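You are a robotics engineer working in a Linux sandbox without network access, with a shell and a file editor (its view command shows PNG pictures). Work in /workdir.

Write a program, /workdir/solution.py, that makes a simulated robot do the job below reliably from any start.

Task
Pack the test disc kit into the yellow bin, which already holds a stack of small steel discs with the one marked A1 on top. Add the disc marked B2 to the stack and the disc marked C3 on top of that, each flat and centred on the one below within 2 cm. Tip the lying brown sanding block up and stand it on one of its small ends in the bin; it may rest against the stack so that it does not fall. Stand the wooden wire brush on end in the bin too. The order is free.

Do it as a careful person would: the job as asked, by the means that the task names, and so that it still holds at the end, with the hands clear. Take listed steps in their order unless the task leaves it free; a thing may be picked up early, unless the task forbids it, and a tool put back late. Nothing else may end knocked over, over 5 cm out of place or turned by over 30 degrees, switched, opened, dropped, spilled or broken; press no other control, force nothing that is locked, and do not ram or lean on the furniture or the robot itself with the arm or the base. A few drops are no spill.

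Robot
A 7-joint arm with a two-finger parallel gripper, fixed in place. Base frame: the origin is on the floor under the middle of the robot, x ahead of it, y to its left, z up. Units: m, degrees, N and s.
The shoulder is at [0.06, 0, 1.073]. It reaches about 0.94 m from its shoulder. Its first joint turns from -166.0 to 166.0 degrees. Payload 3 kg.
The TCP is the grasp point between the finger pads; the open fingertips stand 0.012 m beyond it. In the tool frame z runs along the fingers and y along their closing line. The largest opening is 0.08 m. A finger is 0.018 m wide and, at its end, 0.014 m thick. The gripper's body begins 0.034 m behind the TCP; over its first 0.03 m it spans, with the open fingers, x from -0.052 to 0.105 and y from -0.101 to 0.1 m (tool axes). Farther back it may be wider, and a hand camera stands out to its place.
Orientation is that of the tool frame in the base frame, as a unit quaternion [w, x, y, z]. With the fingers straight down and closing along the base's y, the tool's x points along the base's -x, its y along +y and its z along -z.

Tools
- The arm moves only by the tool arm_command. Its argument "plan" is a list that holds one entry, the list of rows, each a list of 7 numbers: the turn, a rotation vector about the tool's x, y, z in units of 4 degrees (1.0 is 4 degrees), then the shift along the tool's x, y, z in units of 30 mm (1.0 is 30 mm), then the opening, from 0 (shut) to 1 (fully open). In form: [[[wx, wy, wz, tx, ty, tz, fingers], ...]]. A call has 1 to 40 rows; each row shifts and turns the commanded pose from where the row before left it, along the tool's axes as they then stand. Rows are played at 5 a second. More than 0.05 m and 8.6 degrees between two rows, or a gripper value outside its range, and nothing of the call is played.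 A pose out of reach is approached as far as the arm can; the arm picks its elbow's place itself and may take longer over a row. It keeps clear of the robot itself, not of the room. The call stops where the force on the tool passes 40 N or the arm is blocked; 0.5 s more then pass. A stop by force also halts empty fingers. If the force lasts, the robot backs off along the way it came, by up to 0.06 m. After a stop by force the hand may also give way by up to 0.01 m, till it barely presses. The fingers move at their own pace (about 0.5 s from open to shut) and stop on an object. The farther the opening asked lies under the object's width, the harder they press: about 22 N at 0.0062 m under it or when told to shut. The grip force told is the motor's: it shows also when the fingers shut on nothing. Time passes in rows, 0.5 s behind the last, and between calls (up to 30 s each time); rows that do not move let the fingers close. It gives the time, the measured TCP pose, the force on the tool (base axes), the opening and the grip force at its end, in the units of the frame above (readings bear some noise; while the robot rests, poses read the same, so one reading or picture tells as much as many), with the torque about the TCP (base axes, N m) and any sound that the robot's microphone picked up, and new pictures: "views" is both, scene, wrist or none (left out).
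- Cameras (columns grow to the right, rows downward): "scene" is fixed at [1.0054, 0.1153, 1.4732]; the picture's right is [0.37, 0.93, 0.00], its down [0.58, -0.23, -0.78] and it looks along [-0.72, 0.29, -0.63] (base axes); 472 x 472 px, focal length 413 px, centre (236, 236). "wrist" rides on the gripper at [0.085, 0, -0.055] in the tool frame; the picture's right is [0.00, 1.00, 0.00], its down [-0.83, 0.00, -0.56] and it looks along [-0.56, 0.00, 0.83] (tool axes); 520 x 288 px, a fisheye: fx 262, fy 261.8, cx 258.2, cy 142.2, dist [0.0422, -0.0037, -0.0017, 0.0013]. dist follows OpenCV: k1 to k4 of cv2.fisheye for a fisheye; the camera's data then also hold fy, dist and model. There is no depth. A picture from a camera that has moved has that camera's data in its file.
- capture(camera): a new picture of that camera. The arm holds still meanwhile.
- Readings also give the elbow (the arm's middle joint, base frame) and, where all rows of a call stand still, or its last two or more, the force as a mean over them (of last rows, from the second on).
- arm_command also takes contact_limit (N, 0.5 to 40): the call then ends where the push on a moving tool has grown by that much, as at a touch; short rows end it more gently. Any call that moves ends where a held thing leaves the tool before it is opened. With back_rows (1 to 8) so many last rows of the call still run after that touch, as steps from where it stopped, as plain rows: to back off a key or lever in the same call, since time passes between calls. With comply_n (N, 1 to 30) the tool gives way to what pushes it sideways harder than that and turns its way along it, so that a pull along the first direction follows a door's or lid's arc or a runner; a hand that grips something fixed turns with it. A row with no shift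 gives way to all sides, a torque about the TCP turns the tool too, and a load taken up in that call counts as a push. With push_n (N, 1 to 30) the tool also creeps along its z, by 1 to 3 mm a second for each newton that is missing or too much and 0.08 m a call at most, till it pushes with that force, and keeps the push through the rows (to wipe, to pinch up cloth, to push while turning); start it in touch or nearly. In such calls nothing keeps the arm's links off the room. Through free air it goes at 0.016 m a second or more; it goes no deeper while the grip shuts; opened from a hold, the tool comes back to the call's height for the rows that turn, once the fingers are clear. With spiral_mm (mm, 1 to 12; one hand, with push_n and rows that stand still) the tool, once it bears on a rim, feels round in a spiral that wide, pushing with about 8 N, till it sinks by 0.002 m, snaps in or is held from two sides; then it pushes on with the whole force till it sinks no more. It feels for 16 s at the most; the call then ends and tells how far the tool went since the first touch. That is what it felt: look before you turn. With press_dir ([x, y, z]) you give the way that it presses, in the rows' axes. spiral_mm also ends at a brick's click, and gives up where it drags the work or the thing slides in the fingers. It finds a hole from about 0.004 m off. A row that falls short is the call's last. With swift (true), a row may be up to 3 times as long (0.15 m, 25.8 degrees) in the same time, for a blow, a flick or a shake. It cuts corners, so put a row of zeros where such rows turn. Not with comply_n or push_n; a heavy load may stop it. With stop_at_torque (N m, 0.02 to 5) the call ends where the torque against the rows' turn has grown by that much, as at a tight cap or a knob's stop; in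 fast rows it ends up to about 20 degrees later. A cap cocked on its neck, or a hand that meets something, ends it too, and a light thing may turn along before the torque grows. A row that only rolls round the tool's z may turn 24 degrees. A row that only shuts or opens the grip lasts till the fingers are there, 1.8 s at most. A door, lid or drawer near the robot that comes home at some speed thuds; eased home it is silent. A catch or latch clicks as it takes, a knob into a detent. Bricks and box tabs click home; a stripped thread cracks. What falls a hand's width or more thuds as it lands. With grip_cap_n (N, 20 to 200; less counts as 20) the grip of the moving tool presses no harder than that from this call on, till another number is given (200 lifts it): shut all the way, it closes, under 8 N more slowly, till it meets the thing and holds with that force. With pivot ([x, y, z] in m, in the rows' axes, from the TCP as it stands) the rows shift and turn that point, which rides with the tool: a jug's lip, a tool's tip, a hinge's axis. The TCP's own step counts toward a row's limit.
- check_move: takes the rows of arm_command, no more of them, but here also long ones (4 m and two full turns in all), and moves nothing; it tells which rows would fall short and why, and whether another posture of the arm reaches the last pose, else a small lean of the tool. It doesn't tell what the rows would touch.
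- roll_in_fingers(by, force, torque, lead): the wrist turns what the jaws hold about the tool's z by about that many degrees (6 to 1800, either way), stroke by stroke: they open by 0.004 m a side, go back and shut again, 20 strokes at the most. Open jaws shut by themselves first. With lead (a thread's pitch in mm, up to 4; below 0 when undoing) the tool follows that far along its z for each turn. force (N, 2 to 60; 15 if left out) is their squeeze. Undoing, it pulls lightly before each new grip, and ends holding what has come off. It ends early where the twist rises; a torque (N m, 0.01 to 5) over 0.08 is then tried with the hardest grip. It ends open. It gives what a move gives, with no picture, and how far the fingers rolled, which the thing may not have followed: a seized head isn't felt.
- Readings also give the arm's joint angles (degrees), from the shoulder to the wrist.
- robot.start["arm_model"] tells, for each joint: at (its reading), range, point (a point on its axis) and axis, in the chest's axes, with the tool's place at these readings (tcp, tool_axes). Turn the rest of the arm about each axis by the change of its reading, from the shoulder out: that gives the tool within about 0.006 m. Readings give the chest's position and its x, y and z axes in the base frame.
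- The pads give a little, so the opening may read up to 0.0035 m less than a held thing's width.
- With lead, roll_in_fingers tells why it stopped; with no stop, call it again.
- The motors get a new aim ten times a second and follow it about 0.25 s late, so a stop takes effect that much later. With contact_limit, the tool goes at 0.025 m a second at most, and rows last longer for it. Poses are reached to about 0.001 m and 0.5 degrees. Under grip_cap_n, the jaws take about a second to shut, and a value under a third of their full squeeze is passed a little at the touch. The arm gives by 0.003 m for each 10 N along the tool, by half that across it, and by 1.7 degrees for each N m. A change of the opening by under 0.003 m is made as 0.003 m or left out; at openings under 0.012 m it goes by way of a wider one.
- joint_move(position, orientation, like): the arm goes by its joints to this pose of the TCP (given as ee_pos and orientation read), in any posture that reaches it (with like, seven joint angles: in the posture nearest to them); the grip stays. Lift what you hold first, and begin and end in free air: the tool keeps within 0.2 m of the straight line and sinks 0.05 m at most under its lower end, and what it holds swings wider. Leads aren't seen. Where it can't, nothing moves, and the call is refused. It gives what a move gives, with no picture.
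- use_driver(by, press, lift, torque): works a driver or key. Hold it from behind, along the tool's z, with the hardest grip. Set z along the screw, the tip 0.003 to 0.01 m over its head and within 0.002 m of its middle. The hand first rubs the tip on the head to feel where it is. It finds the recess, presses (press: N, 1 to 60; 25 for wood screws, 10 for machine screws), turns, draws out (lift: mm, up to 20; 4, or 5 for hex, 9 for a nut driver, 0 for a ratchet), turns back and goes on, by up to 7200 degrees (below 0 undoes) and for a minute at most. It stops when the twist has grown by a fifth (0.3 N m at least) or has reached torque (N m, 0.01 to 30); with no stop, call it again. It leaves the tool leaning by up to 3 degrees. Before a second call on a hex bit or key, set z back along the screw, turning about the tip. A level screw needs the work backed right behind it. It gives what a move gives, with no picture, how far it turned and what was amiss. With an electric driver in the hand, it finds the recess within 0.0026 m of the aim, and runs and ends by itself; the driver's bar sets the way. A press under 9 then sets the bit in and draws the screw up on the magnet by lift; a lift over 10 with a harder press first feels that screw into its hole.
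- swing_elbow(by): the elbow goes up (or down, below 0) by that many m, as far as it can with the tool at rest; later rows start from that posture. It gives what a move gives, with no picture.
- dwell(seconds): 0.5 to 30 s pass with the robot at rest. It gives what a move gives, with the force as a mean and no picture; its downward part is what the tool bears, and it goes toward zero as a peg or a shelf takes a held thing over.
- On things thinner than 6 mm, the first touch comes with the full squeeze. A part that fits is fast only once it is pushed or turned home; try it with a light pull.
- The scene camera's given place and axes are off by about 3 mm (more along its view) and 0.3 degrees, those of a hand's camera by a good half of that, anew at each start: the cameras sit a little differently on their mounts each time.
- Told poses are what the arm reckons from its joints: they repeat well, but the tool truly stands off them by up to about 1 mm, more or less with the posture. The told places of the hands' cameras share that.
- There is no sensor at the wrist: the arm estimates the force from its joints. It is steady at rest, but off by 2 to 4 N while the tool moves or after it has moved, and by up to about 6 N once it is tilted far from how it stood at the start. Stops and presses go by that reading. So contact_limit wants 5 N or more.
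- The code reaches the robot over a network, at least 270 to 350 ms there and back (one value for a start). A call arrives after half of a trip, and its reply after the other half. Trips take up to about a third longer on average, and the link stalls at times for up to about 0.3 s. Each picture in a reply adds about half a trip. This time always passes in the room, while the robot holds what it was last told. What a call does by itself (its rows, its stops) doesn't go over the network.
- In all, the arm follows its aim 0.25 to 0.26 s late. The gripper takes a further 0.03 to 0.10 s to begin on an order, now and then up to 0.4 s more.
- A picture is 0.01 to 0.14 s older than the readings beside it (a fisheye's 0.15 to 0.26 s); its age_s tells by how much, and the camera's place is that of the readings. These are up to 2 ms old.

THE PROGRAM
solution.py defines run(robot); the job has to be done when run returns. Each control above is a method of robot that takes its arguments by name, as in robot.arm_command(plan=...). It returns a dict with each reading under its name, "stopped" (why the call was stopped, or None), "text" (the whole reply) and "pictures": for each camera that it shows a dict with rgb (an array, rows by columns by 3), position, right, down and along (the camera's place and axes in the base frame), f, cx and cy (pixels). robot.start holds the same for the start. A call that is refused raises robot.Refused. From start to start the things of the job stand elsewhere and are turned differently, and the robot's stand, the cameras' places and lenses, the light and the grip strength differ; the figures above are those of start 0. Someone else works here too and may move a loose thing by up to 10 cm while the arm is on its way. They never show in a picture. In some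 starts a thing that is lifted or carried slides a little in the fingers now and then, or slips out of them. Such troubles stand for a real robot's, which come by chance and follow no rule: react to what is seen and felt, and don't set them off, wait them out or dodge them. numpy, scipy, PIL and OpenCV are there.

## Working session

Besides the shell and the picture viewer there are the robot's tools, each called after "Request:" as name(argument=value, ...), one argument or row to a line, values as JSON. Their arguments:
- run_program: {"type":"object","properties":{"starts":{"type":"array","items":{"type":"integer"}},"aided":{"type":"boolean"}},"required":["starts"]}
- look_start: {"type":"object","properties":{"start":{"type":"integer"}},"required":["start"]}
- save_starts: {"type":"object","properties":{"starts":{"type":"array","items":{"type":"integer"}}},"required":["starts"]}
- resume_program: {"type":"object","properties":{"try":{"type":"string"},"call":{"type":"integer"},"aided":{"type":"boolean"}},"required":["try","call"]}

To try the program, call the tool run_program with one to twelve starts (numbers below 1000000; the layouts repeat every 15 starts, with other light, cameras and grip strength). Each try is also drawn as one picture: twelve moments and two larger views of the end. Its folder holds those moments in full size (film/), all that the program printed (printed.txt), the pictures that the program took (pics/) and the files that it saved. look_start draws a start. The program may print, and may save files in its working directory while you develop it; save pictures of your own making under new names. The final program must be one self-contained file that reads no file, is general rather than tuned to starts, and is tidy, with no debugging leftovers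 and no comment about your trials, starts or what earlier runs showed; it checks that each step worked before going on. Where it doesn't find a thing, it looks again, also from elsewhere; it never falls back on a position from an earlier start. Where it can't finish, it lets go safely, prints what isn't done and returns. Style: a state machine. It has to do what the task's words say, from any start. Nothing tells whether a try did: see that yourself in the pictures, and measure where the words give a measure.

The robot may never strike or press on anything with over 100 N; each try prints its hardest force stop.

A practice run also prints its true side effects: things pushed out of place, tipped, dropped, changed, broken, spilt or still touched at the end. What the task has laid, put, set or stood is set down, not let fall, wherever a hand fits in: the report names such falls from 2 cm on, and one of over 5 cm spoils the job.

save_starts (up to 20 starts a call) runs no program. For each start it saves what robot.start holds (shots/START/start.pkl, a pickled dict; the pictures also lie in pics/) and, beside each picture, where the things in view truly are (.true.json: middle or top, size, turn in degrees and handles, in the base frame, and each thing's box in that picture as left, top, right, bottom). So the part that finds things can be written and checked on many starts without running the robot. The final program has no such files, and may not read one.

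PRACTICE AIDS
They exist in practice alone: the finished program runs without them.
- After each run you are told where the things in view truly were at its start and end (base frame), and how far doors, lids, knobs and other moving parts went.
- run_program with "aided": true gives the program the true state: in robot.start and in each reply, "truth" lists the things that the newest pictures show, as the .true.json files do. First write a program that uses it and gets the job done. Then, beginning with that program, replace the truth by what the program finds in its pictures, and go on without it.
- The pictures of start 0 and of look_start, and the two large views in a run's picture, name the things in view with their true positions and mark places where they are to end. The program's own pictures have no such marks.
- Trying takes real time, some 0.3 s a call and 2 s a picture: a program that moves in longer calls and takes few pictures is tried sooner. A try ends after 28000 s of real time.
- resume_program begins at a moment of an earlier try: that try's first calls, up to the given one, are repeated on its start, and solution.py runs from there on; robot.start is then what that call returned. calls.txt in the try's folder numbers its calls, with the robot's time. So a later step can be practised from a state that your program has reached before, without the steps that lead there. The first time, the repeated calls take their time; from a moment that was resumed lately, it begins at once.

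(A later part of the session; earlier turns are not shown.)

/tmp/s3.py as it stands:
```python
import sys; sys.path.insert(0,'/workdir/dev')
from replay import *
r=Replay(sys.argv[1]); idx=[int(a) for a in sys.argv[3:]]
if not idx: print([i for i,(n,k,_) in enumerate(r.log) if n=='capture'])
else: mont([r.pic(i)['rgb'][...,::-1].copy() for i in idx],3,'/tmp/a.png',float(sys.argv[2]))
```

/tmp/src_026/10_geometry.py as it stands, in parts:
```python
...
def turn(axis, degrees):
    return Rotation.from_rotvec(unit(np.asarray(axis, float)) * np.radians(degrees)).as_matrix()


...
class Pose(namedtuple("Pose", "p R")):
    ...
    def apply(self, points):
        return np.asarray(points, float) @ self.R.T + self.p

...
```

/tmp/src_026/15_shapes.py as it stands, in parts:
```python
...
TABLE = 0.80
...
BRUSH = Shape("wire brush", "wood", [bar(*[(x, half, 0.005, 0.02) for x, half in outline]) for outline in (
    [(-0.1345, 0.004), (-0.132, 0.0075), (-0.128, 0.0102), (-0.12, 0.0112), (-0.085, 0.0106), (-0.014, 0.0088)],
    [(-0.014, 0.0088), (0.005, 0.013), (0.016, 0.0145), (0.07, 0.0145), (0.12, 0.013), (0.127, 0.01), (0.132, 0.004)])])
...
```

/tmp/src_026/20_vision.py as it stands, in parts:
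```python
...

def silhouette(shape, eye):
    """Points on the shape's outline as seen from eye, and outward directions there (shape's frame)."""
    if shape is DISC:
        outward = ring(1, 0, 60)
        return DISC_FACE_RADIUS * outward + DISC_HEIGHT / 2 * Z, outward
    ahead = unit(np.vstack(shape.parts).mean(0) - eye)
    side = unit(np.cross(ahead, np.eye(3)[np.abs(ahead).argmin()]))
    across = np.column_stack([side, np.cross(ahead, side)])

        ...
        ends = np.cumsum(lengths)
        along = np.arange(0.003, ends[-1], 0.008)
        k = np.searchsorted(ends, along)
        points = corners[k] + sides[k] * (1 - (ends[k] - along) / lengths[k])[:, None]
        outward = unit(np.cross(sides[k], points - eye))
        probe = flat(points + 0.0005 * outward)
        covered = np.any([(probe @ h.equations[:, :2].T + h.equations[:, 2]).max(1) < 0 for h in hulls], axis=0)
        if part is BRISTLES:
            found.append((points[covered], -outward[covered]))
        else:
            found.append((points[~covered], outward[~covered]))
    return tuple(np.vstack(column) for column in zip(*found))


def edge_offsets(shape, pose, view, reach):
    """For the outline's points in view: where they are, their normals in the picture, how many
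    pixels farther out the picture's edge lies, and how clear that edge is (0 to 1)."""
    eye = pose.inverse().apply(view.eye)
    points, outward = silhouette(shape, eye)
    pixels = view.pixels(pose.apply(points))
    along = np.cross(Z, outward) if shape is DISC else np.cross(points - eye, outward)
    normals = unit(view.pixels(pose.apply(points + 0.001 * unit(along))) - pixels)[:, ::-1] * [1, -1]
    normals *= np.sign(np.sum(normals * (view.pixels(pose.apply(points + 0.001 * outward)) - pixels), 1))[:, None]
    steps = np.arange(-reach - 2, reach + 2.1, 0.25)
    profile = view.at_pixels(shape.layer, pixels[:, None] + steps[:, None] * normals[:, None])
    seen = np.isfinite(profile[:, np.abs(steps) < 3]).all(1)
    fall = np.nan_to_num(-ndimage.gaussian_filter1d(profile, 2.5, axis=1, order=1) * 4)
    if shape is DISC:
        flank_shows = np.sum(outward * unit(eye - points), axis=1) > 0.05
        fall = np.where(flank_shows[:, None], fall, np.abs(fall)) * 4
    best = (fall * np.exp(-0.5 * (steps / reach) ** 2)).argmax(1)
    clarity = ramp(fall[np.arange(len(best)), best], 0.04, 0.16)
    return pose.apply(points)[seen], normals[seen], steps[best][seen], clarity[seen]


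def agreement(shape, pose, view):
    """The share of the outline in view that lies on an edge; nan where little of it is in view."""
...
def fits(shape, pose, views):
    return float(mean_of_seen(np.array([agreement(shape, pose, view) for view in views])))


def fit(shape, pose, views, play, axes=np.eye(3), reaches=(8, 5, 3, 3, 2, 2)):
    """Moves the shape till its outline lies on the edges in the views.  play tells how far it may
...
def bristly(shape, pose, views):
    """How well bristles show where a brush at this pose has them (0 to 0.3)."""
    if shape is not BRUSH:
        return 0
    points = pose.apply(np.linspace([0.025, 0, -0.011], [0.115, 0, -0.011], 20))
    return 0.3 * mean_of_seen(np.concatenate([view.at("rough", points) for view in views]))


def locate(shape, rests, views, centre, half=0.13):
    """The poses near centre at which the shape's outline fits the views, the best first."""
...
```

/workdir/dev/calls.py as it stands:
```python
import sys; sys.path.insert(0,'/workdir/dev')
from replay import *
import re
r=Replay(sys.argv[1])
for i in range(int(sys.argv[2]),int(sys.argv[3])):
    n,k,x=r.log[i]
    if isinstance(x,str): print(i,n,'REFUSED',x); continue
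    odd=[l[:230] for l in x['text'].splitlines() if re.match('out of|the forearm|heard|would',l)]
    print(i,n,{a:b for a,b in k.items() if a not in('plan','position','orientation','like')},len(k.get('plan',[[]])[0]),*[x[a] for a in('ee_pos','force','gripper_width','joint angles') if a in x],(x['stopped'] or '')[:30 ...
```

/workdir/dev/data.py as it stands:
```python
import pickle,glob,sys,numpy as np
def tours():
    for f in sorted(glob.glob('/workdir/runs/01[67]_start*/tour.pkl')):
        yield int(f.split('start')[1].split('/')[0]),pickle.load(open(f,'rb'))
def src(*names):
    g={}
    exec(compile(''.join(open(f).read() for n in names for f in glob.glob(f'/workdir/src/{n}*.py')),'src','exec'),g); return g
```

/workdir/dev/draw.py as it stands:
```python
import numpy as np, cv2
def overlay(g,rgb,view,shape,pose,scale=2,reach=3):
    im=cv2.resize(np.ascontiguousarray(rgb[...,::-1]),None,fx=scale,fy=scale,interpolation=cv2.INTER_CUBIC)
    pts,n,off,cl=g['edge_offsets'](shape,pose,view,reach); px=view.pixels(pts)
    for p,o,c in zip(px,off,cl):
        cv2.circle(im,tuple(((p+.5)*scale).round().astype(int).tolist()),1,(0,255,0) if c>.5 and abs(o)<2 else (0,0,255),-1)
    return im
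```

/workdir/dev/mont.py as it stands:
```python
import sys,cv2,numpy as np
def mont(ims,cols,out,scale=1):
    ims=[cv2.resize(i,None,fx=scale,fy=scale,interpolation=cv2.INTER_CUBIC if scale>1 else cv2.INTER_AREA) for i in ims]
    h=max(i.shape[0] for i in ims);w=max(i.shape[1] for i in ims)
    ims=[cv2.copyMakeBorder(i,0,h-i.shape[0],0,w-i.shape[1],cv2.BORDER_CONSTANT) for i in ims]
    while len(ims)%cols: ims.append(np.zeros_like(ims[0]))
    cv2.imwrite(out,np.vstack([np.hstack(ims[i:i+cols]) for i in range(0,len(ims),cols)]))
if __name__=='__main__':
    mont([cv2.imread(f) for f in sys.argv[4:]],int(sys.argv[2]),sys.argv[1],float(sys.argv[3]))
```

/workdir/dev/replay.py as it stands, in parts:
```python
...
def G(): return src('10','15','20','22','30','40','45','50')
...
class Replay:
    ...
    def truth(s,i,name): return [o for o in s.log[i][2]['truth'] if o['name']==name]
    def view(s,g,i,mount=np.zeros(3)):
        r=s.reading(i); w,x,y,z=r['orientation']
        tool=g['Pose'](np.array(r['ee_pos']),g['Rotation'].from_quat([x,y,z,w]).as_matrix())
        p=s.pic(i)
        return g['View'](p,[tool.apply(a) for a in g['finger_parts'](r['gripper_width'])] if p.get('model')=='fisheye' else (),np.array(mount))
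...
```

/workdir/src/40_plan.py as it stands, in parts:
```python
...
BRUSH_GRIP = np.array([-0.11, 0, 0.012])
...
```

```bash
cd /workdir; for s in 3 13; do echo == $s; sed -n '/DROP/,$p' runs/027_start$s/trace.txt | cut -c1-190; done; echo == 1; sed -n '/SHOVED/,$p' runs/027_start1/trace.txt | grep -v 'block\|brush' | cut -c1-190; echo == 8; sed -n '/FORCED/,$p' runs/027_start8/trace.txt | cut -c1-190; echo == 0;  sed -n '/FORCED/,$p' runs/027_start0/trace.txt | cut -c1-190
```

```text
== 3
DROP at [0.493 0.417 1.195]
    156 SOUND
158 t=311 brush LIFT -> CHECK miss [113.8, -75.5, 275.8] tilt 178 slid [0. 0. 0.] [0. 0. 0.] w 0.0502 
162 t=316 brush CHECK -> CHOOSE  bin0.93 dis1.00 dis0.29 san1.00 san1.00
165 t=322 brush FIND -> PLAN miss [2.7, 0.2, 2.0] tilt 178 w 0.0799 wir0.65 wir1.00 wir0.66 wir0.71 wir0.75
169 t=328 brush PLAN -> DRAG miss [0.3, 0.9, 2.0] tilt 178 w 0.0799 cost 2.11 crowd 0.60 lean 35 held [-0.  0.] 
    176 arm_command STOP stopped in row 7: the force on the tool changed by as much a [0.4433, 0.4216, 0.8527] [-0.6, 0.6, 0.9] 0.056
180 t=354 brush DRAG -> CHOOSE  wir0.85 wir0.63
183 t=358 brush FIND -> PLAN miss [-6.9, -6.6, -5.0] tilt 178 w 0.0799 wir0.78 wir0.89 wir0.78 wir0.77 wir0.58
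187 t=365 brush PLAN -> GRASP miss [-8.1, -4.5, -5.0] tilt 178 w 0.0799 cost 0.95 crowd 0.27 lean 15 held [-0.09  0.  ] 
191 t=379 brush GRASP -> CHECK miss [-8.1, -4.5, -5.0] tilt 178 w 0.0517 wir0.65
197 t=388 brush CHECK -> CHOOSE  bin0.93 dis1.00 dis0.42 san0.99 san0.99
200 t=392 brush FIND -> PLAN miss [-8.0, -5.3, -5.0] tilt 178 w 0.0797 wir0.82 wir0.90 wir0.83 wir0.81 wir0.55
204 t=398 brush PLAN -> GRASP miss [-8.0, -5.1, -5.0] tilt 178 w 0.0797 cost 2.19 crowd 0.72 lean 0 held [-0.21  0.  ] 
208 t=414 brush GRASP -> CHECK miss [-8.0, -5.1, -5.0] tilt 178 w 0.0497 wir0.70
214 t=423 brush CHECK -> CHOOSE  bin0.94 dis1.00 dis0.29 san1.00 san1.00
217 t=428 brush FIND -> PLAN miss [-3.8, 7.4, 2.0] tilt 178 w 0.0797 wir0.79 wir0.89 wir0.77 wir0.74 wir0.60
221 t=433 brush PLAN -> GRASP miss [-0.8, 1.5, 2.0] tilt 178 w 0.0797 cost 1.66 crowd 0.26 lean 0 held [-0.29 -1.  ] 
225 t=447 brush GRASP -> CHECK miss [-0.8, 1.5, 2.0] tilt 178 w 0.0497 wir0.63
231 t=455 brush CHECK -> CHOOSE  bin0.94 dis1.00 dis0.24 san1.00 san1.00
234 t=459 brush FIND -> PLAN miss [-3.6, 9.6, 2.0] tilt 178 w 0.0797 wir0.80 wir0.90 wir0.67 wir0.69 wir0.55
238 t=465 brush PLAN -> GRASP miss [-1.3, 5.3, 2.0] tilt 178 w 0.0797 cost 2.30 crowd 0.52 lean 33 held [-0.29 -1.  ] 
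242 t=478 brush GRASP -> CHECK miss [-1.3, 5.3, 2.0] tilt 178 w 0.0515 wir0.61
248 t=487 brush CHECK -> CHOOSE  bin0.94 dis1.00 dis0.35 san0.99 san0.99
251 t=492 brush FIND -> PLAN miss [-7.5, -5.5, -5.0] tilt 178 w 0.0799 wir0.79 wir0.89 wir0.80 wir0.80 wir0.59
255 t=497 brush PLAN -> GRASP miss [-7.6, -5.1, -5.0] tilt 178 w 0.0799 cost 6.24 crowd 5.60 lean 15 held [-0.09  0.  ] 
266 t=524 brush GRASP -> CHOOSE miss [-8.3, -17.0, -5.0] tilt 178 w 0.05 wir0.92 wir0.74
269 t=528 brush FIND -> PLAN miss [10.1, 3.6, -5.0] tilt 178 w 0.0799 wir0.78 wir0.90 wir0.79 wir0.74 wir0.57
273 t=534 brush PLAN -> DRAG miss [9.6, 3.7, -5.0] tilt 178 w 0.0799 cost 0.50 crowd 0.02 lean 0 held [-0.  0.] 
    280 arm_command STOP stopped in row 4: the force on the tool changed by as much a [0.4948, 0.4385, 0.8501] [0.4, -0.4, 0.5] 0.0562
283 t=563 brush DRAG -> CHOOSE  wir0.77 wir0.79
283 t=563 brush FINISH -> END  
real 1024
== 13
DROP at [0.514 0.438 1.197]
    157 SOUND
159 t=333 brush LIFT -> CHECK miss [137.5, -95.9, 273.5] tilt 178 slid [0. 0. 0.] [0. 0. 0.] w 0.0502 
163 t=339 brush CHECK -> CHOOSE  bin0.96 dis1.00 san1.00 san1.00
171 t=350 brush FIND -> PLAN miss [2.5, -10.1, 2.0] tilt 178 w 0.0799 wir0.72 wir0.88 wir0.74 wir0.71 wir0.51
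175 t=356 brush PLAN -> GRASP miss [3.4, -10.6, 2.0] tilt 178 w 0.0799 cost 2.81 crowd 0.81 lean 21 held [-0.29 -1.  ] 
179 t=370 brush GRASP -> CHECK miss [3.4, -10.6, 2.0] tilt 178 w 0.0502 wir0.62
185 t=380 brush CHECK -> CHOOSE  bin0.96 dis1.00 san1.00 san1.00
188 t=384 brush FIND -> PLAN miss [-5.2, 7.8, 2.0] tilt 178 w 0.0799 wir0.73 wir0.90 wir0.74 wir0.72 wir0.54
192 t=390 brush PLAN -> GRASP miss [-1.5, 0.3, 2.0] tilt 178 w 0.0799 cost 1.87 crowd 0.73 lean 15 held [-0.29 -1.  ] 
196 t=405 brush GRASP -> CHECK miss [-1.5, 0.3, 2.0] tilt 178 w 0.0505 wir0.36
202 t=414 brush CHECK -> CHOOSE  bin0.94 dis1.00 san1.00 san1.00
205 t=418 brush FIND -> PLAN miss [7.6, 1.2, -5.0] tilt 178 w 0.0799 wir0.77 wir0.88 wir0.76 wir0.76 wir0.55
209 t=424 brush PLAN -> GRASP miss [7.1, 2.3, -5.0] tilt 178 w 0.0799 cost 1.79 crowd 1.23 lean 15 held [-0.09 -0.  ] 
213 t=438 brush GRASP -> CHECK miss [7.1, 2.3, -5.0] tilt 178 w 0.0512 wir0.62
219 t=446 brush CHECK -> CHOOSE  bin0.95 dis1.00 san1.00 san1.00
222 t=451 brush FIND -> PLAN miss [2.4, -9.3, 2.0] tilt 178 w 0.0799 wir0.71 wir0.88 wir0.70 wir0.73 wir0.52
226 t=457 brush PLAN -> DRAG miss [3.4, -10.1, 2.0] tilt 178 w 0.0799 cost 2.04 crowd 0.43 lean 35 held [-0.  0.] 
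230 t=476 brush DRAG -> CHECK  wir0.75
236 t=485 brush CHECK -> CHOOSE  bin0.95 dis1.00 san1.00 san1.00
239 t=490 brush FIND -> PLAN miss [-9.2, -6.8, -5.0] tilt 178 w 0.0799 wir0.74 wir0.89 wir0.75 wir0.74 wir0.53
243 t=495 brush PLAN -> CHOOSE miss [-15.2, -5.9, -5.0] tilt 178 w 0.0799 
243 t=495 brush FINISH -> END  
real 898
== 1
SHOVED
    76 arm_command STOP stopped in row 3: the force on the tool changed by as much a [0.4203, 0.594, 0.8798] [2.4, 0.4, 3.0] 0.0799
79 t=153 C3 GRASP -> CHECK miss [-0.7, -0.3, 0.0] tilt 0 w 0.0799 dis0.96
83 t=160 C3 CHECK -> CHOOSE  bin0.92 dis1.00
85 t=163 C3 FIND -> PLAN miss [-0.3, 0.8, 0.0] tilt 0 w 0.0799 dis1.00 dis0.49 dis0.15 dis0.13
89 t=168 C3 PLAN -> GRASP miss [-0.4, 0.8, 0.0] tilt 0 w 0.0799 cost 2.26 crowd 1.31 lean 9 held [-0.99  1.  ] 
    94 arm_command STOP stopped in row 12: the force on the tool changed by as much  [0.4219, 0.5982, 0.8376] [1.1, -0.6, 3.5] 0.0799
97 t=188 C3 GRASP -> CHECK miss [-0.4, 0.8, 0.0] tilt 0 w 0.0799 
101 t=193 C3 CHECK -> CHOOSE  bin0.94 dis1.00
103 t=195 C3 FIND -> PLAN miss [-0.4, 0.6, 0.0] tilt 0 w 0.0799 dis1.00 dis0.44 dis0.16 dis0.34
107 t=200 C3 PLAN -> CHOOSE miss [-0.5, 0.6, 0.0] tilt 0 w 0.0799 
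    128 arm_command STOP stopped in row 6: the force on the tool changed by as much a [0.5174, 0.3288, 0.8857] [0.7, -1.9, 2.8] 0.0614
    153 arm_command STOP stopped in row 7: the force on the tool changed by as much a [0.376, 0.4949, 0.9012] [-0.8, -1.4, 0.9] 0.0294
164 t=310 C3 FIND -> PLAN miss [-0.3, 0.5, 0.0] tilt 0 w 0.0795 dis1.00 dis0.38 dis0.15 dis0.31
168 t=314 C3 PLAN -> GRASP miss [-0.1, 0.7, 0.0] tilt 0 w 0.0795 cost 7.24 crowd 5.91 lean 18 held [-0.95  1.  ] 
    173 arm_command STOP stopped in row 12: the force on the tool changed by as much  [0.4209, 0.5999, 0.8341] [1.5, -0.8, 1.9] 0.0795
176 t=334 C3 GRASP -> CHECK miss [-0.2, 0.9, 0.0] tilt 0 w 0.0795 dis0.93
180 t=340 C3 CHECK -> CHOOSE  bin0.93 dis1.00 san1.00 san1.00
182 t=342 C3 FIND -> PLAN miss [-0.3, 0.6, 0.0] tilt 0 w 0.0795 dis1.00 dis0.10 dis0.47 dis0.32
186 t=347 C3 PLAN -> CHOOSE miss [-0.5, 0.5, 0.0] tilt 0 w 0.0795 
    207 arm_command STOP stopped in row 11: the force on the tool changed by as much  [0.2326, 0.5797, 1.0491] [1.3, -1.5, 0.9] 0.0228
real 729
== 8
FORCED DRAG True [[-0.069, -0.04, 0.0]]
132 t=260 brush PLAN -> DRAG miss [0.2, -1.8, 0.0] tilt 0 w 0.0799 cost 1.16 crowd 0.00 lean 18 held [ 0. -0.] 
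143 t=292 brush DRAG -> CHOOSE  wir1.00 wir0.91
163 t=322 brush FIND -> CHECK miss [8.0, -0.4, 6.0] tilt 83 w 0.0799 wir0.49 wir0.66 wir0.56 wir0.57
167 t=329 brush CHECK -> CHOOSE  bin0.97 dis1.00 san0.94 san0.94
170 t=333 brush FIND -> PLAN miss [3.2, 0.1, -1.0] tilt 83 w 0.0799 wir1.00 wir0.55 wir1.00 wir1.00 wir0.56
174 t=339 brush PLAN -> GRASP miss [2.9, 0.2, -1.0] tilt 83 w 0.0799 cost 1.64 crowd 0.26 lean 15 held [-0.29  0.  ] 
181 t=365 brush GRASP -> LIFT miss [4.6, -1.7, -2.0] tilt 88 w 0.0137 wir1.00 wir0.98
185 t=375 brush LIFT -> CARRY miss [4.9, -4.7, -9.0] tilt 90 slid [12.  -0.5  3.7] [ 1.  11.1 -0.1] w 0.0141 wir1.00 wir0.96
188 t=381 brush CARRY -> SET_DOWN miss [-0.8, 4.2, -1.5] tilt 98 slid [ 7.7 -1.9  3.2] [1.9 7.8 0.2] w 0.0137 wir1.00 AIM nan 0.85 [0. 0.]
    191 arm_command STOP stopped in row 14: the force on the tool changed by as much  [0.348, 0.5041, 1.0445] [-0.3, -0.7, 1.5] 0.0137
193 t=396 brush SET_DOWN -> CHECK  foot [52.9 86.2  3. ] back 9.5
199 t=404 brush CHECK -> CHOOSE brush [58.0, 99.0, 137.0] [-1.3, -0.1, -0.5] tilt 100 foot [49.4 84.3  5. ] back 11.6 wir0.80 wir0.79 wir0.80 wir0.77 wir0.81
199 t=404 brush FINISH -> END  
real 730
== 0
FORCED DRAG True [[-0.035, -0.02, 0.0]]
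132 t=256 brush PLAN -> DRAG miss [1.2, -0.8, 0.0] tilt 0 w 0.0797 cost 1.19 crowd 0.00 lean 35 held [-0.  0.] 
    139 arm_command STOP stopped in row 7: the force on the tool changed by as much a [0.4759, 0.489, 0.8515] [2.5, -0.1, 1.3] 0.0546
143 t=296 brush DRAG -> CHOOSE  wir0.97 wir0.59
146 t=301 brush FIND -> PLAN miss [0.5, -0.7, 0.0] tilt 0 w 0.0797 wir1.00 wir0.61
150 t=306 brush PLAN -> GRASP miss [0.3, -0.6, 0.0] tilt 0 w 0.0797 cost 0.91 crowd 0.00 lean 21 held [-0.09 -1.  ] 
157 t=329 brush GRASP -> LIFT miss [0.9, 0.5, 0.0] tilt 0 w 0.0236 wir1.00 wir0.69
159 t=337 brush LIFT -> CARRY miss [-14.7, -5.1, 7.8] tilt 67 slid [-1.3 -1.9  2.1] [ 1.1  2.4 -1.7] w 0.0229 wir1.00
162 t=342 brush CARRY -> CARRY miss [-1.2, 0.3, 4.6] tilt 109 slid [-18.   -1.5  -5.3] [ 1.1 -7.9 -1.8] w 0.0226 wir1.00
165 t=345 brush CARRY -> SET_DOWN miss [-0.5, 1.0, 4.0] tilt 99 slid [-18.4  -1.5  -4.6] [ 1.5 -7.5 -2. ] w 0.0226 wir0.91 AIM 1.00 0.71 [ 0.1 -0.3]
    168 arm_command STOP stopped in row 10: the force on the tool changed by as much  [0.055, 0.5373, 1.0468] [-0.6, -0.5, 0.0] 0.0226
170 t=359 brush SET_DOWN -> CHECK  foot [51.6 85.3  8.8] back 9.7
176 t=366 brush CHECK -> CHOOSE brush [52.0, 101.0, 137.0] [-0.3, 0.2, 1.2] tilt 102 foot [50.7 83.7  5.8] back 12.8 wir0.84 wir0.85 wir0.85 wir0.68 wir0.85
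176 t=366 brush FINISH -> END  
real 698
```

```bash
cd /workdir; for r in 024_start2 025_start0 026_start1; do grep -n 'rolls = ' -A1 runs/$r/solution.py; done; grep -l 'tilt 17[0-9]' runs/02[3456]*/trace.txt; for f in $(grep -l 'tilt 17[0-9]' runs/02[3456]*/trace.txt); do echo == $f; grep -m8 -A1 'tilt 17[0-9]' $f | cut -c1-180; done
```

```text
1022:        rolls = ((0.0145, -90), (0.0145, 90), (0.02, 180)) * (item in self.mislaid) + ((0.02, 0),)
1023-        return [Pose((ground + height) * Z, turn(X, roll)) for height, roll in rolls]
1033:        rolls = ((0.013, -83), (0.013, 83), (0.02, 180)) * (item in self.mislaid) + ((0.02, 0),)
1034-        return [Pose((ground + height) * Z, turn(X, roll)) for height, roll in rolls]
1040:        rolls = ((0.013, -83), (0.013, 83)) * (item in self.mislaid) + ((0.02, 0),)
1041-        return [Pose((ground + height) * Z, turn(X, roll)) for height, roll in rolls]
runs/025_start7/trace.txt
runs/026_start14/trace.txt
== runs/025_start7/trace.txt
188 t=346 brush CARRY -> CHOOSE miss [63.3, -123.0, 280.4] tilt 178 slid [ 2.4 -0.6  2.5] [ 0.4  3.4 -1.1] w 0.0497 
191 t=350 brush FIND -> PLAN miss [7.4, 7.6, -5.0] tilt 178 w 0.0796 wir0.97 wir0.82 wir0.76 wir0.64 wir0.76
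195 t=355 brush PLAN -> DRAG miss [6.6, 6.8, -5.0] tilt 178 w 0.0796 cost 0.81 crowd 0.05 lean 0 held [-0.  0.] 
199 t=371 brush DRAG -> CHOOSE  wir0.72
204 t=378 brush FIND -> PLAN miss [6.0, -5.3, 2.0] tilt 178 w 0.0796 wir0.87 wir0.61 wir0.68 wir0.44 wir0.54
208 t=383 brush PLAN -> DRAG miss [6.6, -5.6, 2.0] tilt 178 w 0.0796 cost 0.74 crowd 0.01 lean 0 held [-0.  0.] 
212 t=398 brush DRAG -> CHOOSE  wir0.49
217 t=404 brush FIND -> PLAN miss [-7.4, 6.3, 2.0] tilt 178 w 0.0796 wir0.90 wir0.74 wir0.70 wir0.46 wir0.52
221 t=410 brush PLAN -> DRAG miss [-4.9, 4.3, 2.0] tilt 178 w 0.0796 cost 0.83 crowd 0.06 lean 0 held [-0.  0.] 
225 t=426 brush DRAG -> CHOOSE  wir0.54
230 t=432 brush FIND -> PLAN miss [9.7, 9.7, -5.0] tilt 178 w 0.0796 wir0.89 wir0.74 wir0.73 wir0.48 wir0.60
234 t=437 brush PLAN -> DRAG miss [6.5, 6.2, -5.0] tilt 178 w 0.0796 cost 0.83 crowd 0.04 lean 0 held [-0.  0.] 
== runs/026_start14/trace.txt
159 t=301 brush LIFT -> CHECK miss [114.6, -70.2, 265.6] tilt 178 slid [0. 0. 0.] [0. 0. 0.] w 0.0498 
163 t=306 brush CHECK -> CHOOSE  bin0.94 dis1.00 san1.00 san1.00
166 t=312 brush FIND -> PLAN miss [12.9, -15.2, 2.0] tilt 178 w 0.0794 wir0.76 wir0.85 wir0.88 wir0.66 wir0.57
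170 t=318 brush PLAN -> DRAG miss [10.0, -11.4, 2.0] tilt 178 w 0.0794 cost 0.85 crowd 0.11 lean 0 held [-0.  0.] 
174 t=335 brush DRAG -> CHECK  wir0.44
--
183 t=347 brush FIND -> PLAN miss [9.4, 0.8, -5.0] tilt 178 w 0.0794 wir0.74 wir0.88 wir0.74 wir0.74 wir0.55
187 t=352 brush PLAN -> DRAG miss [8.5, 3.8, -5.0] tilt 178 w 0.0794 cost 1.31 crowd 0.43 lean 0 held [-0.  0.] 
191 t=368 brush DRAG -> CHECK  wir0.43
--
200 t=380 brush FIND -> PLAN miss [5.3, -8.9, 2.0] tilt 178 w 0.0794 wir0.71 wir0.88 wir0.72 wir0.74 wir0.52
204 t=386 brush PLAN -> DRAG miss [6.4, -9.4, 2.0] tilt 178 w 0.0794 cost 0.88 crowd 0.16 lean 0 held [-0.  0.] 
208 t=404 brush DRAG -> CHECK  wir0.44
--
217 t=416 brush FIND -> PLAN miss [-4.3, 8.8, 2.0] tilt 178 w 0.0794 wir0.71 wir0.90 wir0.72 wir0.72 wir0.52
221 t=421 brush PLAN -> GRASP miss [-4.0, 8.9, 2.0] tilt 178 w 0.0794 cost 0.83 crowd 0.27 lean 15 held [-0.09 -1.  ] 
```

```bash
cd /workdir; python dev/calls.py 027_start3 162 200 | grep capture | cut -c1-120; python /tmp/s3.py 027_start3 1.5 164 166 168 182 190 207
```

```text
164 capture {'camera': 'wrist'} 0 
166 capture {'camera': 'wrist'} 0 
168 capture {'camera': 'wrist'} 0 
172 capture {'camera': 'wrist'} 0 
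174 capture {'camera': 'wrist'} 0 
182 capture {'camera': 'wrist'} 0 
184 capture {'camera': 'wrist'} 0 
186 capture {'camera': 'wrist'} 0 
190 capture {'camera': 'wrist'} 0 
194 capture {'camera': 'wrist'} 0 
196 capture {'camera': 'wrist'} 0 
199 capture {'camera': 'wrist'} 0 
```

View /tmp/a.png

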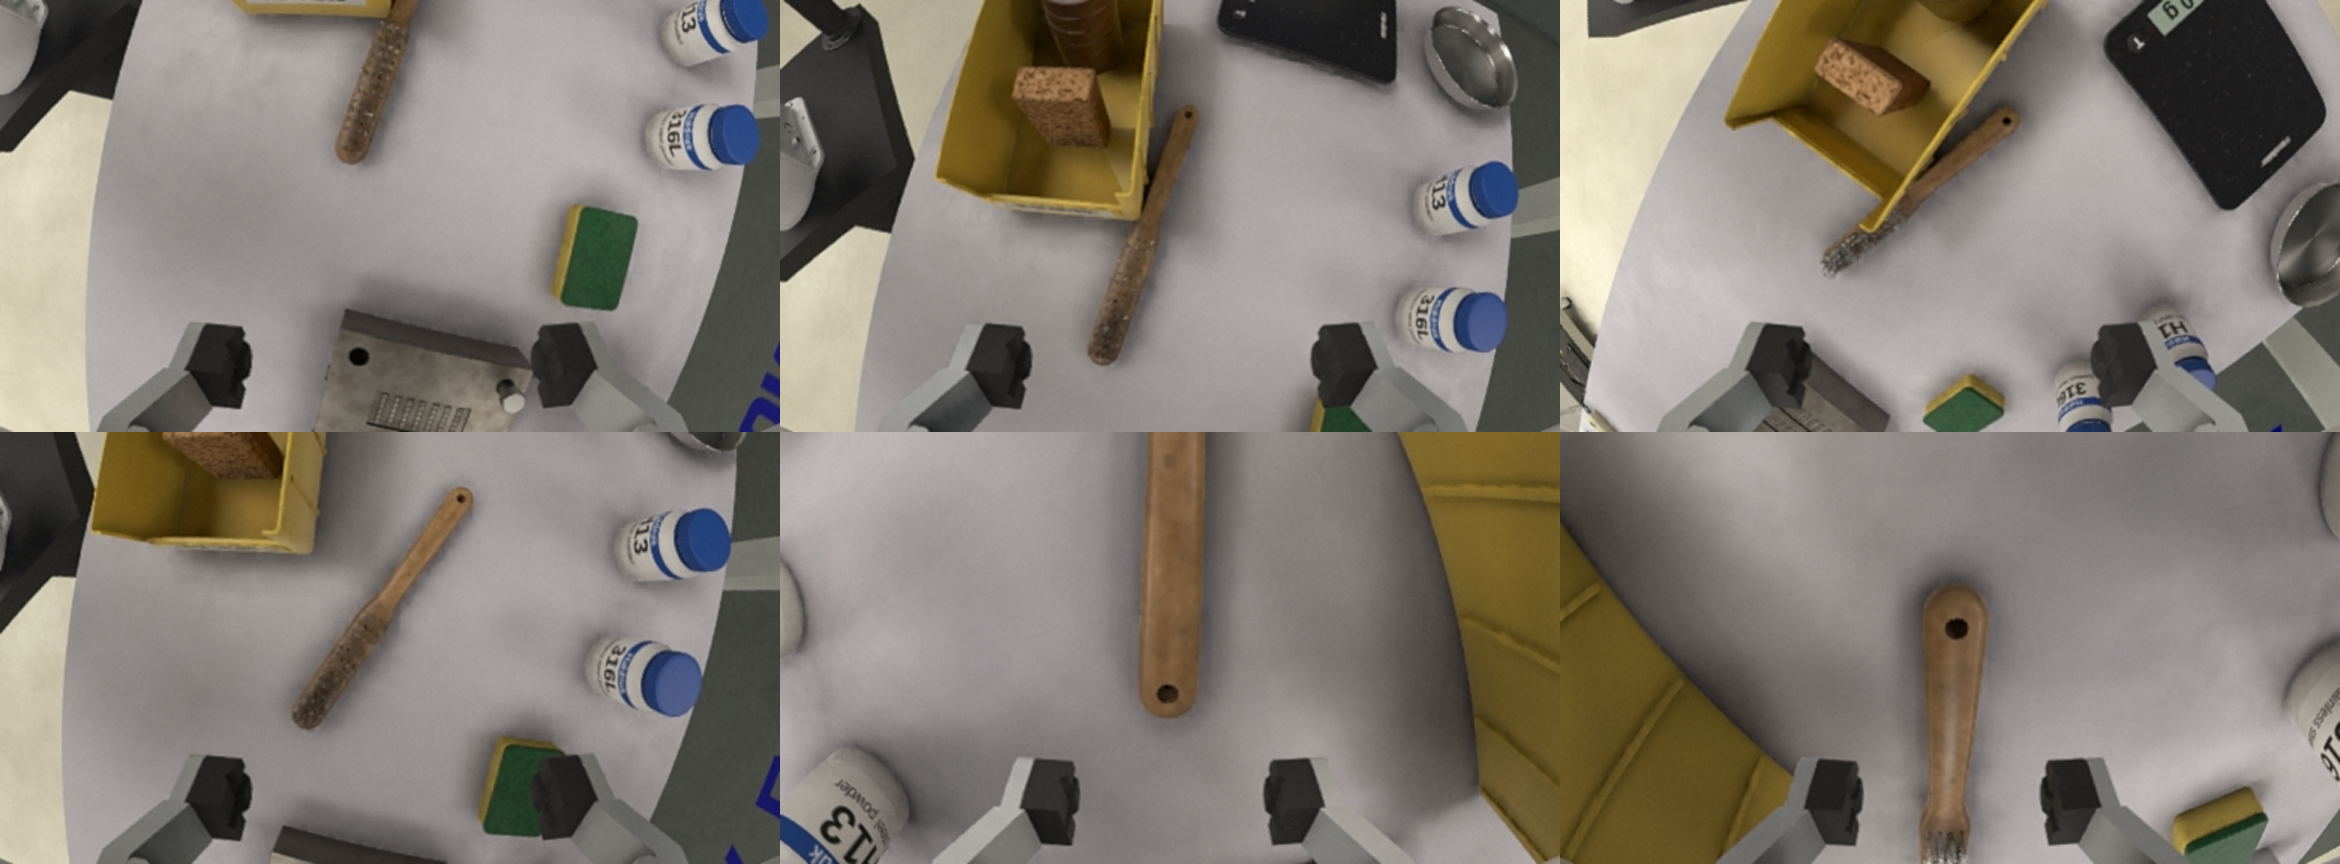

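```bash
cd /workdir; export OMP_NUM_THREADS=1; cat > /tmp/b.py <<'E'
import sys,re; sys.path.insert(0,'/workdir/dev')
from replay import *
g=G(); globals().update({k:v for k,v in g.items() if not k.startswith('__')})
def mount(run):
    m=re.search(r'mount \[(.*?)\]',open(f'/workdir/runs/{run}/trace.txt').read()); return np.array(m.group(1).split(),float)/1000
def cases(runs):
    for run in runs:
        r=Replay(run); m=mount(run); last=0; L=open(f'/workdir/runs/{run}/trace.txt').read().splitlines()
        for a in L:
            w=a.split()
            if len(w)>3 and w[2]=='brush' and w[3]=='PLAN':
                i=int(w[0]); idx=[k for k in range(i-7,i) if r.log[k][0]=='capture'][-3:]
                t=[o for k in idx for o in r.truth(k,'wire brush')] if r.log[idx[-1]][2].get('truth') else []
                if t: yield run,i,t[-1],[r.view(g,k,m) for k in idx]
if __name__=='__main__':
  for run,i,t,views in cases(['025_start7','026_start14','027_start3','027_start13']):
    if t['tilt']<170: continue
    c=[Pose(np.array(t['centre']),turn(Z,t['yaw']+y)@turn(X,180)) for y in (0,180)]
    s=[fit(BRUSH,p,views,(.01,.01,.005,3,3,5),p.R) for p in c]; p=max(s,key=lambda p:fits(BRUSH,p,views))
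    print(run,i,np.round(1000*(p.p-t['centre']),1),'pitch %.1f roll %.1f'%(np.degrees(np.arcsin(p.R[2,0])),np.degrees(np.arcsin(p.R[2,1]))),[round(agreement(BRUSH,p,v),2) for v in views],'grip z %.4f'%p.apply(BRUSH_GRIP)[2])
E
python /tmp/b.py
```

```text
025_start7 195 [-0.1  0.5  3.3] pitch 0.6 roll 1.3 [np.float32(0.83), np.float32(0.81), np.float32(0.96)] grip z 0.8082
025_start7 208 [-1.7  1.   2.2] pitch 0.4 roll -0.0 [np.float32(0.71), np.float32(0.77), np.float32(0.89)] grip z 0.8074
025_start7 221 [-1.5  0.4  1.1] pitch 0.0 roll -0.4 [np.float32(0.7), np.float32(0.77), np.float32(0.92)] grip z 0.8070
025_start7 234 [-0.9  0.7  2.3] pitch 0.2 roll 1.3 [np.float32(0.71), np.float32(0.78), np.float32(0.9)] grip z 0.8079
025_start7 247 [-1.5  0.5  1.8] pitch -0.0 roll -0.7 [np.float32(0.74), np.float32(0.76), np.float32(0.91)] grip z 0.8079
025_start7 260 [-0.4  0.6  2.8] pitch 1.0 roll 0.7 [np.float32(0.71), np.float32(0.81), np.float32(0.96)] grip z 0.8069
025_start7 273 [-1.6  0.7  2.3] pitch 0.6 roll 0.3 [np.float32(0.7), np.float32(0.8), np.float32(0.96)] grip z 0.8072
026_start14 170 [-0.2  0.4  2.9] pitch 0.9 roll 0.4 [np.float32(0.82), np.float32(0.77), np.float32(0.93)] grip z 0.8073
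026_start14 187 [-0.1  0.   2.2] pitch 1.0 roll 0.1 [np.float32(0.69), np.float32(0.81), np.float32(0.95)] grip z 0.8063
026_start14 204 [0.2 0.1 1.9] pitch 0.8 roll 0.8 [np.float32(0.7), np.float32(0.78), np.float32(0.93)] grip z 0.8063
026_start14 221 [0.2 0.2 2.6] pitch 1.0 roll 1.2 [np.float32(0.7), np.float32(0.81), np.float32(0.95)] grip z 0.8067
026_start14 238 [ 0.2 -0.3  2.7] pitch 0.5 roll 0.8 [np.float32(0.72), np.float32(0.83), np.float32(0.92)] grip z 0.8078
026_start14 255 [0.6 0.1 3.2] pitch 0.9 roll 1.3 [np.float32(0.7), np.float32(0.81), np.float32(0.91)] grip z 0.8076
026_start14 272 [-0.2  0.   1.8] pitch 0.6 roll 0.2 [np.float32(0.7), np.float32(0.83), np.float32(0.95)] grip z 0.8068
027_start3 169 [-0.   0.   3.6] pitch 1.1 roll -0.2 [np.float32(0.71), np.float32(0.79), np.float32(0.84)] grip z 0.8075
027_start3 187 [0.6 0.5 3.3] pitch 1.2 roll 0.3 [np.float32(0.72), np.float32(0.79), np.float32(0.94)] grip z 0.8071
027_start3 204 [0.7 0.2 3.8] pitch 0.4 roll 1.9 [np.float32(0.75), np.float32(0.82), np.float32(0.97)] grip z 0.8090
027_start3 221 [ 1.1 -0.1  3.7] pitch 0.4 roll 1.5 [np.float32(0.75), np.float32(0.81), np.float32(0.96)] grip z 0.8089
027_start3 238 [0.6 0.4 3.6] pitch 0.7 roll 1.5 [np.float32(0.73), np.float32(0.81), np.float32(0.97)] grip z 0.8083
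027_start3 255 [0.4 0.5 3.4] pitch 0.6 roll 1.0 [np.float32(0.73), np.float32(0.8), np.float32(0.97)] grip z 0.8084
027_start3 273 [0.8 1.  3. ] pitch 0.6 roll 1.9 [np.float32(0.77), np.float32(0.82), np.float32(0.96)] grip z 0.8079
027_start13 175 [-1.2 -0.7  3.7] pitch 0.8 roll 1.1 [np.float32(0.72), np.float32(0.8), np.float32(0.88)] grip z 0.8081
027_start13 192 [-1.1 -0.6  3.6] pitch 0.6 roll 1.0 [np.float32(0.73), np.float32(0.8), np.float32(0.87)] grip z 0.8084
027_start13 209 [-2.   0.1  3.3] pitch 0.6 roll 1.6 [np.float32(0.76), np.float32(0.85), np.float32(0.86)] grip z 0.8081
027_start13 226 [-1.5 -0.8  3.5] pitch 0.5 roll 0.6 [np.float32(0.73), np.float32(0.81), np.float32(0.84)] grip z 0.8085
027_start13 243 [-1.2 -0.4  5.5] pitch 1.0 roll 1.5 [np.float32(0.74), np.float32(0.8), np.float32(0.86)] grip z 0.8096
```

```bash
cd /workdir; export OMP_NUM_THREADS=1; cat > /tmp/b2.py <<'E'
import sys; sys.path.insert(0,'/tmp')
from b import *
import inspect
src0=open('/workdir/src/20_vision.py').read()
a=src0.index('def silhouette'); b=src0.index('def edge_offsets')
for mode in ('as is','no bristle edges'):
    code=src0[a:b]
    if mode!='as is': code=code.replace("found.append((points[covered], -outward[covered]))","pass")
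    exec(code,g); print(mode)
    runs=sorted(f.split('/')[-2] for f in glob.glob('/workdir/runs/02[4567]_*/rec.pkl') if re.search(r'brush PLAN.*tilt (8|17)',open(f.replace('rec.pkl','trace.txt')).read()))
    for run in runs+['027_start6','027_start9','027_start10']:
        for run,i,t,views in list(cases([run]))[-3:]:
            out=[]
            for vs in (views[:1],views):
                sc=[]
                for h,roll in ((0.02,0),(0.013,-83),(0.013,83),(0.02,180)):
                    c=locate(BRUSH,[Pose((TABLE+h)*Z,turn(X,roll))],vs,np.array(t['centre']),0.05)
                    sc.append((fits(BRUSH,c[0],vs),bristly(BRUSH,c[0],vs)) if c else (0,0))
                k=int(np.argmax([sum(s) for s in sc])); ok=[0,83,83,178][k]
                out.append(('ok ' if abs(ok-t['tilt'])<20 else 'BAD')+' '.join('%.2f+%.2f'%s for s in sc))
            print(run,i,'tilt',t['tilt'],' | '.join(out))
E
timeout 570 python /tmp/b2.py
```

```text
as is
024_start13 38 tilt 83 ok 0.00+0.00 1.00+0.10 1.00+0.30 0.00+0.00 | ok 0.00+0.00 0.98+0.08 0.98+0.29 0.00+0.00
024_start13 44 tilt 83 ok 0.00+0.00 1.00+0.04 1.00+0.28 0.00+0.00 | ok 0.00+0.00 0.98+0.04 0.98+0.28 0.00+0.00
024_start13 50 tilt 83 ok 0.00+0.00 1.00+0.03 1.00+0.27 0.00+0.00 | ok 0.00+0.00 0.98+0.03 0.98+0.27 0.00+0.00
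024_start3 35 tilt 83 ok 0.00+0.00 1.00+0.00 0.98+0.29 0.75+0.00 | ok 0.00+0.00 0.97+0.13 0.96+0.28 0.00+0.00
024_start3 41 tilt 83 ok 0.00+0.00 1.00+0.14 1.00+0.27 0.00+0.00 | ok 0.00+0.00 0.98+0.15 0.98+0.28 0.00+0.00
024_start3 56 tilt 83 ok 0.00+0.00 0.99+0.09 1.00+0.28 0.00+0.00 | ok 0.00+0.00 0.98+0.13 0.98+0.28 0.00+0.00
024_start4 38 tilt 87 ok 0.00+0.00 1.00+0.15 1.00+0.29 0.00+0.00 | ok 0.00+0.00 0.97+0.11 0.98+0.28 0.00+0.00
024_start4 44 tilt 87 ok 0.00+0.00 0.99+0.09 0.98+0.23 0.00+0.00 | ok 0.00+0.00 0.98+0.10 0.99+0.26 0.00+0.00
024_start4 50 tilt 87 ok 0.00+0.00 0.98+0.14 0.98+0.25 0.00+0.00 | ok 0.00+0.00 0.98+0.12 0.99+0.27 0.00+0.00
025_start14 168 tilt 83 ok 0.00+0.00 1.00+0.30 0.98+0.12 0.00+0.00 | ok 0.00+0.00 0.99+0.29 0.97+0.12 0.00+0.00
025_start14 202 tilt 83 ok 0.00+0.00 0.99+0.29 0.98+0.07 0.00+0.00 | ok 0.00+0.00 0.99+0.29 0.97+0.10 0.00+0.00
025_start14 220 tilt 83 ok 0.00+0.00 1.00+0.29 0.99+0.07 0.00+0.00 | ok 0.00+0.00 0.99+0.29 0.98+0.08 0.00+0.00
025_start3 132 tilt 0 ok 1.00+0.00 0.00+0.00 0.00+0.00 0.00+0.00 | ok 1.00+0.00 0.00+0.00 0.00+0.00 0.00+0.00
025_start3 150 tilt 83 ok 0.00+0.00 0.98+0.30 1.00+0.02 0.00+0.00 | ok 0.00+0.00 0.99+0.27 0.91+0.19 0.00+0.00
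025_start3 168 tilt 83 ok 0.00+0.00 1.00+0.30 1.00+0.19 0.00+0.00 | ok 0.00+0.00 1.00+0.30 0.99+0.19 0.00+0.00
025_start7 247 tilt 178 BAD0.88+0.10 0.77+0.17 0.74+0.16 0.73+0.12 | BAD0.84+0.13 0.74+0.02 0.73+0.03 0.81+0.16
025_start7 260 tilt 178 BAD0.88+0.12 0.73+0.06 0.84+0.14 0.00+0.00 | BAD0.85+0.14 0.77+0.09 0.75+0.30 0.81+0.15
025_start7 273 tilt 178 BAD0.90+0.07 0.74+0.18 0.75+0.17 0.00+0.00 | BAD0.86+0.15 0.76+0.19 0.73+0.28 0.82+0.16
026_start13 154 tilt 83 ok 0.00+0.00 0.99+0.00 1.00+0.29 0.73+0.00 | ok 0.00+0.00 0.99+0.23 0.99+0.26 0.00+0.00
026_start13 160 tilt 83 ok 0.00+0.00 1.00+0.25 0.99+0.28 0.00+0.00 | ok 0.00+0.00 1.00+0.23 1.00+0.26 0.00+0.00
026_start13 166 tilt 83 ok 0.00+0.00 0.99+0.25 0.99+0.30 0.00+0.00 | ok 0.00+0.00 1.00+0.23 0.99+0.28 0.00+0.00
026_start14 238 tilt 178 BAD0.88+0.07 0.78+0.02 0.77+0.30 0.72+0.12 | BAD0.76+0.12 0.72+0.01 0.76+0.30 0.82+0.18
026_start14 255 tilt 178 BAD0.85+0.06 0.74+0.01 0.73+0.12 0.00+0.00 | BAD0.76+0.12 0.73+0.02 0.74+0.30 0.82+0.14
026_start14 272 tilt 178 BAD0.88+0.08 0.76+0.03 0.75+0.29 0.00+0.00 | BAD0.76+0.14 0.00+0.00 0.74+0.29 0.83+0.18
027_start13 209 tilt 178 BAD0.89+0.06 0.76+0.03 0.77+0.30 0.75+0.09 | BAD0.74+0.12 0.00+0.00 0.73+0.30 0.82+0.16
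027_start13 226 tilt 178 BAD0.90+0.07 0.72+0.04 0.76+0.13 0.75+0.12 | BAD0.79+0.12 0.00+0.00 0.73+0.30 0.81+0.18
027_start13 243 tilt 178 BAD0.90+0.05 0.73+0.28 0.74+0.14 0.73+0.08 | BAD0.76+0.09 0.74+0.14 0.74+0.30 0.80+0.15
027_start3 238 tilt 178 BAD0.89+0.12 0.79+0.03 0.81+0.05 0.72+0.13 | BAD0.84+0.17 0.72+0.04 0.75+0.30 0.83+0.19
027_start3 255 tilt 178 BAD0.89+0.12 0.78+0.29 0.81+0.11 0.73+0.11 | BAD0.81+0.16 0.74+0.07 0.75+0.30 0.83+0.18
027_start3 273 tilt 178 BAD0.86+0.13 0.75+0.04 0.80+0.30 0.74+0.12 | BAD0.00+0.00 0.74+0.08 0.76+0.30 0.84+0.18
027_start8 132 tilt 0 ok 1.00+0.00 0.74+0.21 0.73+0.02 0.76+0.00 | ok 1.00+0.00 0.73+0.23 0.73+0.01 0.76+0.00
027_start8 174 tilt 83 ok 0.00+0.00 1.00+0.29 1.00+0.04 0.00+0.00 | ok 0.00+0.00 1.00+0.29 1.00+0.03 0.00+0.00
027_start6 130 tilt 0 ok 1.00+0.00 0.00+0.00 0.00+0.00 0.00+0.00 | ok 1.00+0.00 0.00+0.00 0.00+0.00 0.00+0.00
027_start9 132 tilt 0 ok 1.00+0.00 0.00+0.00 0.00+0.00 0.00+0.00 | ok 1.00+0.00 0.00+0.00 0.00+0.00 0.00+0.00
027_start10 138 tilt 0 ok 1.00+0.00 0.72+0.04 0.00+0.00 0.76+0.00 | BAD1.00+0.00 0.75+0.05 0.73+0.27 0.75+0.00
027_start10 156 tilt 0 ok 1.00+0.00 0.00+0.00 0.00+0.00 0.00+0.00 | ok 1.00+0.00 0.00+0.00 0.00+0.00 0.00+0.00
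no bristle edges
024_start13 38 tilt 83 ok 0.00+0.00 1.00+0.10 1.00+0.30 0.00+0.00 | ok 0.00+0.00 0.98+0.08 0.98+0.29 0.74+0.17
024_start13 44 tilt 83 ok 0.00+0.00 1.00+0.04 1.00+0.28 0.74+0.19 | ok 0.00+0.00 0.98+0.04 0.98+0.28 0.00+0.00
024_start13 50 tilt 83 ok 0.00+0.00 1.00+0.03 1.00+0.27 0.00+0.00 | ok 0.00+0.00 0.98+0.03 0.98+0.27 0.00+0.00
024_start3 35 tilt 83 ok 0.00+0.00 1.00+0.00 0.97+0.29 0.90+0.21 | ok 0.00+0.00 0.97+0.13 0.96+0.28 0.78+0.18
024_start3 41 tilt 83 ok 0.00+0.00 1.00+0.14 1.00+0.27 0.74+0.10 | ok 0.00+0.00 0.98+0.15 0.98+0.28 0.76+0.13
024_start3 56 tilt 83 ok 0.00+0.00 0.99+0.09 1.00+0.28 0.76+0.14 | ok 0.00+0.00 0.98+0.13 0.98+0.28 0.79+0.13
024_start4 38 tilt 87 ok 0.00+0.00 1.00+0.15 1.00+0.29 0.85+0.14 | ok 0.00+0.00 0.97+0.11 0.98+0.28 0.00+0.00
024_start4 44 tilt 87 ok 0.00+0.00 0.99+0.09 0.98+0.23 0.74+0.10 | ok 0.00+0.00 0.98+0.10 0.99+0.26 0.00+0.00
024_start4 50 tilt 87 ok 0.00+0.00 0.98+0.14 0.98+0.25 0.73+0.08 | ok 0.00+0.00 0.98+0.12 0.99+0.27 0.00+0.00
025_start14 168 tilt 83 ok 0.00+0.00 1.00+0.30 0.98+0.12 0.00+0.00 | ok 0.00+0.00 0.99+0.29 0.97+0.12 0.00+0.00
025_start14 202 tilt 83 ok 0.00+0.00 0.99+0.29 0.98+0.07 0.74+0.17 | ok 0.00+0.00 0.99+0.29 0.97+0.10 0.00+0.00
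025_start14 220 tilt 83 ok 0.00+0.00 1.00+0.29 0.99+0.07 0.72+0.16 | ok 0.00+0.00 0.99+0.29 0.98+0.08 0.00+0.00
025_start3 132 tilt 0 ok 1.00+0.00 0.00+0.00 0.00+0.00 1.00+0.00 | ok 1.00+0.00 0.00+0.00 0.00+0.00 0.98+0.00
025_start3 150 tilt 83 ok 0.00+0.00 0.97+0.30 1.00+0.02 0.74+0.30 | ok 0.00+0.00 0.98+0.27 0.91+0.19 0.00+0.00
025_start3 168 tilt 83 ok 0.00+0.00 1.00+0.30 1.00+0.19 0.73+0.17 | ok 0.00+0.00 1.00+0.30 0.99+0.19 0.00+0.00
025_start7 247 tilt 178 ok 0.88+0.10 0.77+0.17 0.74+0.16 1.00+0.12 | ok 0.84+0.13 0.74+0.02 0.73+0.03 0.98+0.16
025_start7 260 tilt 178 ok 0.88+0.12 0.73+0.06 0.84+0.14 0.99+0.11 | ok 0.85+0.14 0.77+0.09 0.75+0.30 0.98+0.15
025_start7 273 tilt 178 ok 0.90+0.07 0.74+0.18 0.75+0.17 1.00+0.11 | ok 0.86+0.15 0.76+0.19 0.73+0.28 1.00+0.16
026_start13 154 tilt 83 ok 0.00+0.00 0.99+0.00 1.00+0.29 0.73+0.00 | ok 0.00+0.00 0.99+0.23 0.99+0.26 0.79+0.23
026_start13 160 tilt 83 ok 0.00+0.00 1.00+0.25 0.99+0.28 0.00+0.00 | ok 0.00+0.00 1.00+0.23 1.00+0.26 0.73+0.20
026_start13 166 tilt 83 ok 0.00+0.00 0.99+0.25 0.99+0.30 0.00+0.00 | ok 0.00+0.00 1.00+0.23 0.99+0.28 0.74+0.20
026_start14 238 tilt 178 ok 0.88+0.07 0.78+0.02 0.77+0.30 0.99+0.11 | ok 0.76+0.12 0.74+0.07 0.80+0.30 0.99+0.17
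026_start14 255 tilt 178 ok 0.85+0.06 0.74+0.01 0.73+0.12 1.00+0.07 | ok 0.76+0.12 0.73+0.06 0.79+0.30 0.99+0.14
026_start14 272 tilt 178 ok 0.88+0.08 0.76+0.03 0.75+0.29 0.99+0.12 | ok 0.76+0.14 0.74+0.07 0.79+0.29 1.00+0.18
027_start13 209 tilt 178 ok 0.89+0.06 0.76+0.03 0.77+0.30 0.99+0.09 | ok 0.74+0.12 0.00+0.00 0.78+0.30 0.97+0.16
027_start13 226 tilt 178 ok 0.90+0.07 0.72+0.04 0.76+0.13 0.99+0.12 | ok 0.79+0.12 0.00+0.00 0.78+0.30 0.97+0.18
027_start13 243 tilt 178 ok 0.90+0.05 0.73+0.28 0.74+0.14 1.00+0.08 | ok 0.76+0.09 0.77+0.17 0.79+0.30 0.97+0.15
027_start3 238 tilt 178 ok 0.89+0.12 0.79+0.03 0.81+0.05 0.99+0.13 | ok 0.84+0.17 0.72+0.04 0.80+0.30 1.00+0.19
027_start3 255 tilt 178 ok 0.89+0.12 0.78+0.29 0.81+0.11 1.00+0.12 | ok 0.81+0.16 0.74+0.07 0.75+0.30 1.00+0.18
027_start3 273 tilt 178 ok 0.86+0.13 0.75+0.04 0.80+0.30 1.00+0.12 | ok 0.00+0.00 0.74+0.09 0.81+0.30 0.99+0.18
027_start8 132 tilt 0 ok 1.00+0.00 0.74+0.21 0.73+0.02 1.00+0.00 | ok 1.00+0.00 0.73+0.23 0.73+0.01 0.98+0.00
027_start8 174 tilt 83 ok 0.00+0.00 1.00+0.29 1.00+0.04 0.77+0.24 | ok 0.00+0.00 1.00+0.29 1.00+0.03 0.78+0.22
027_start6 130 tilt 0 ok 1.00+0.00 0.00+0.00 0.00+0.00 1.00+0.00 | ok 1.00+0.00 0.00+0.00 0.00+0.00 0.00+0.00
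027_start9 132 tilt 0 ok 1.00+0.00 0.00+0.00 0.00+0.00 0.99+0.00 | ok 1.00+0.00 0.00+0.00 0.00+0.00 0.97+0.00
027_start10 138 tilt 0 ok 1.00+0.00 0.79+0.15 0.00+0.00 1.00+0.00 | BAD1.00+0.00 0.74+0.14 0.73+0.27 0.98+0.00
027_start10 156 tilt 0 ok 1.00+0.00 0.00+0.00 0.00+0.00 1.00+0.00 | ok 1.00+0.00 0.00+0.00 0.00+0.00 0.98+0.00
```

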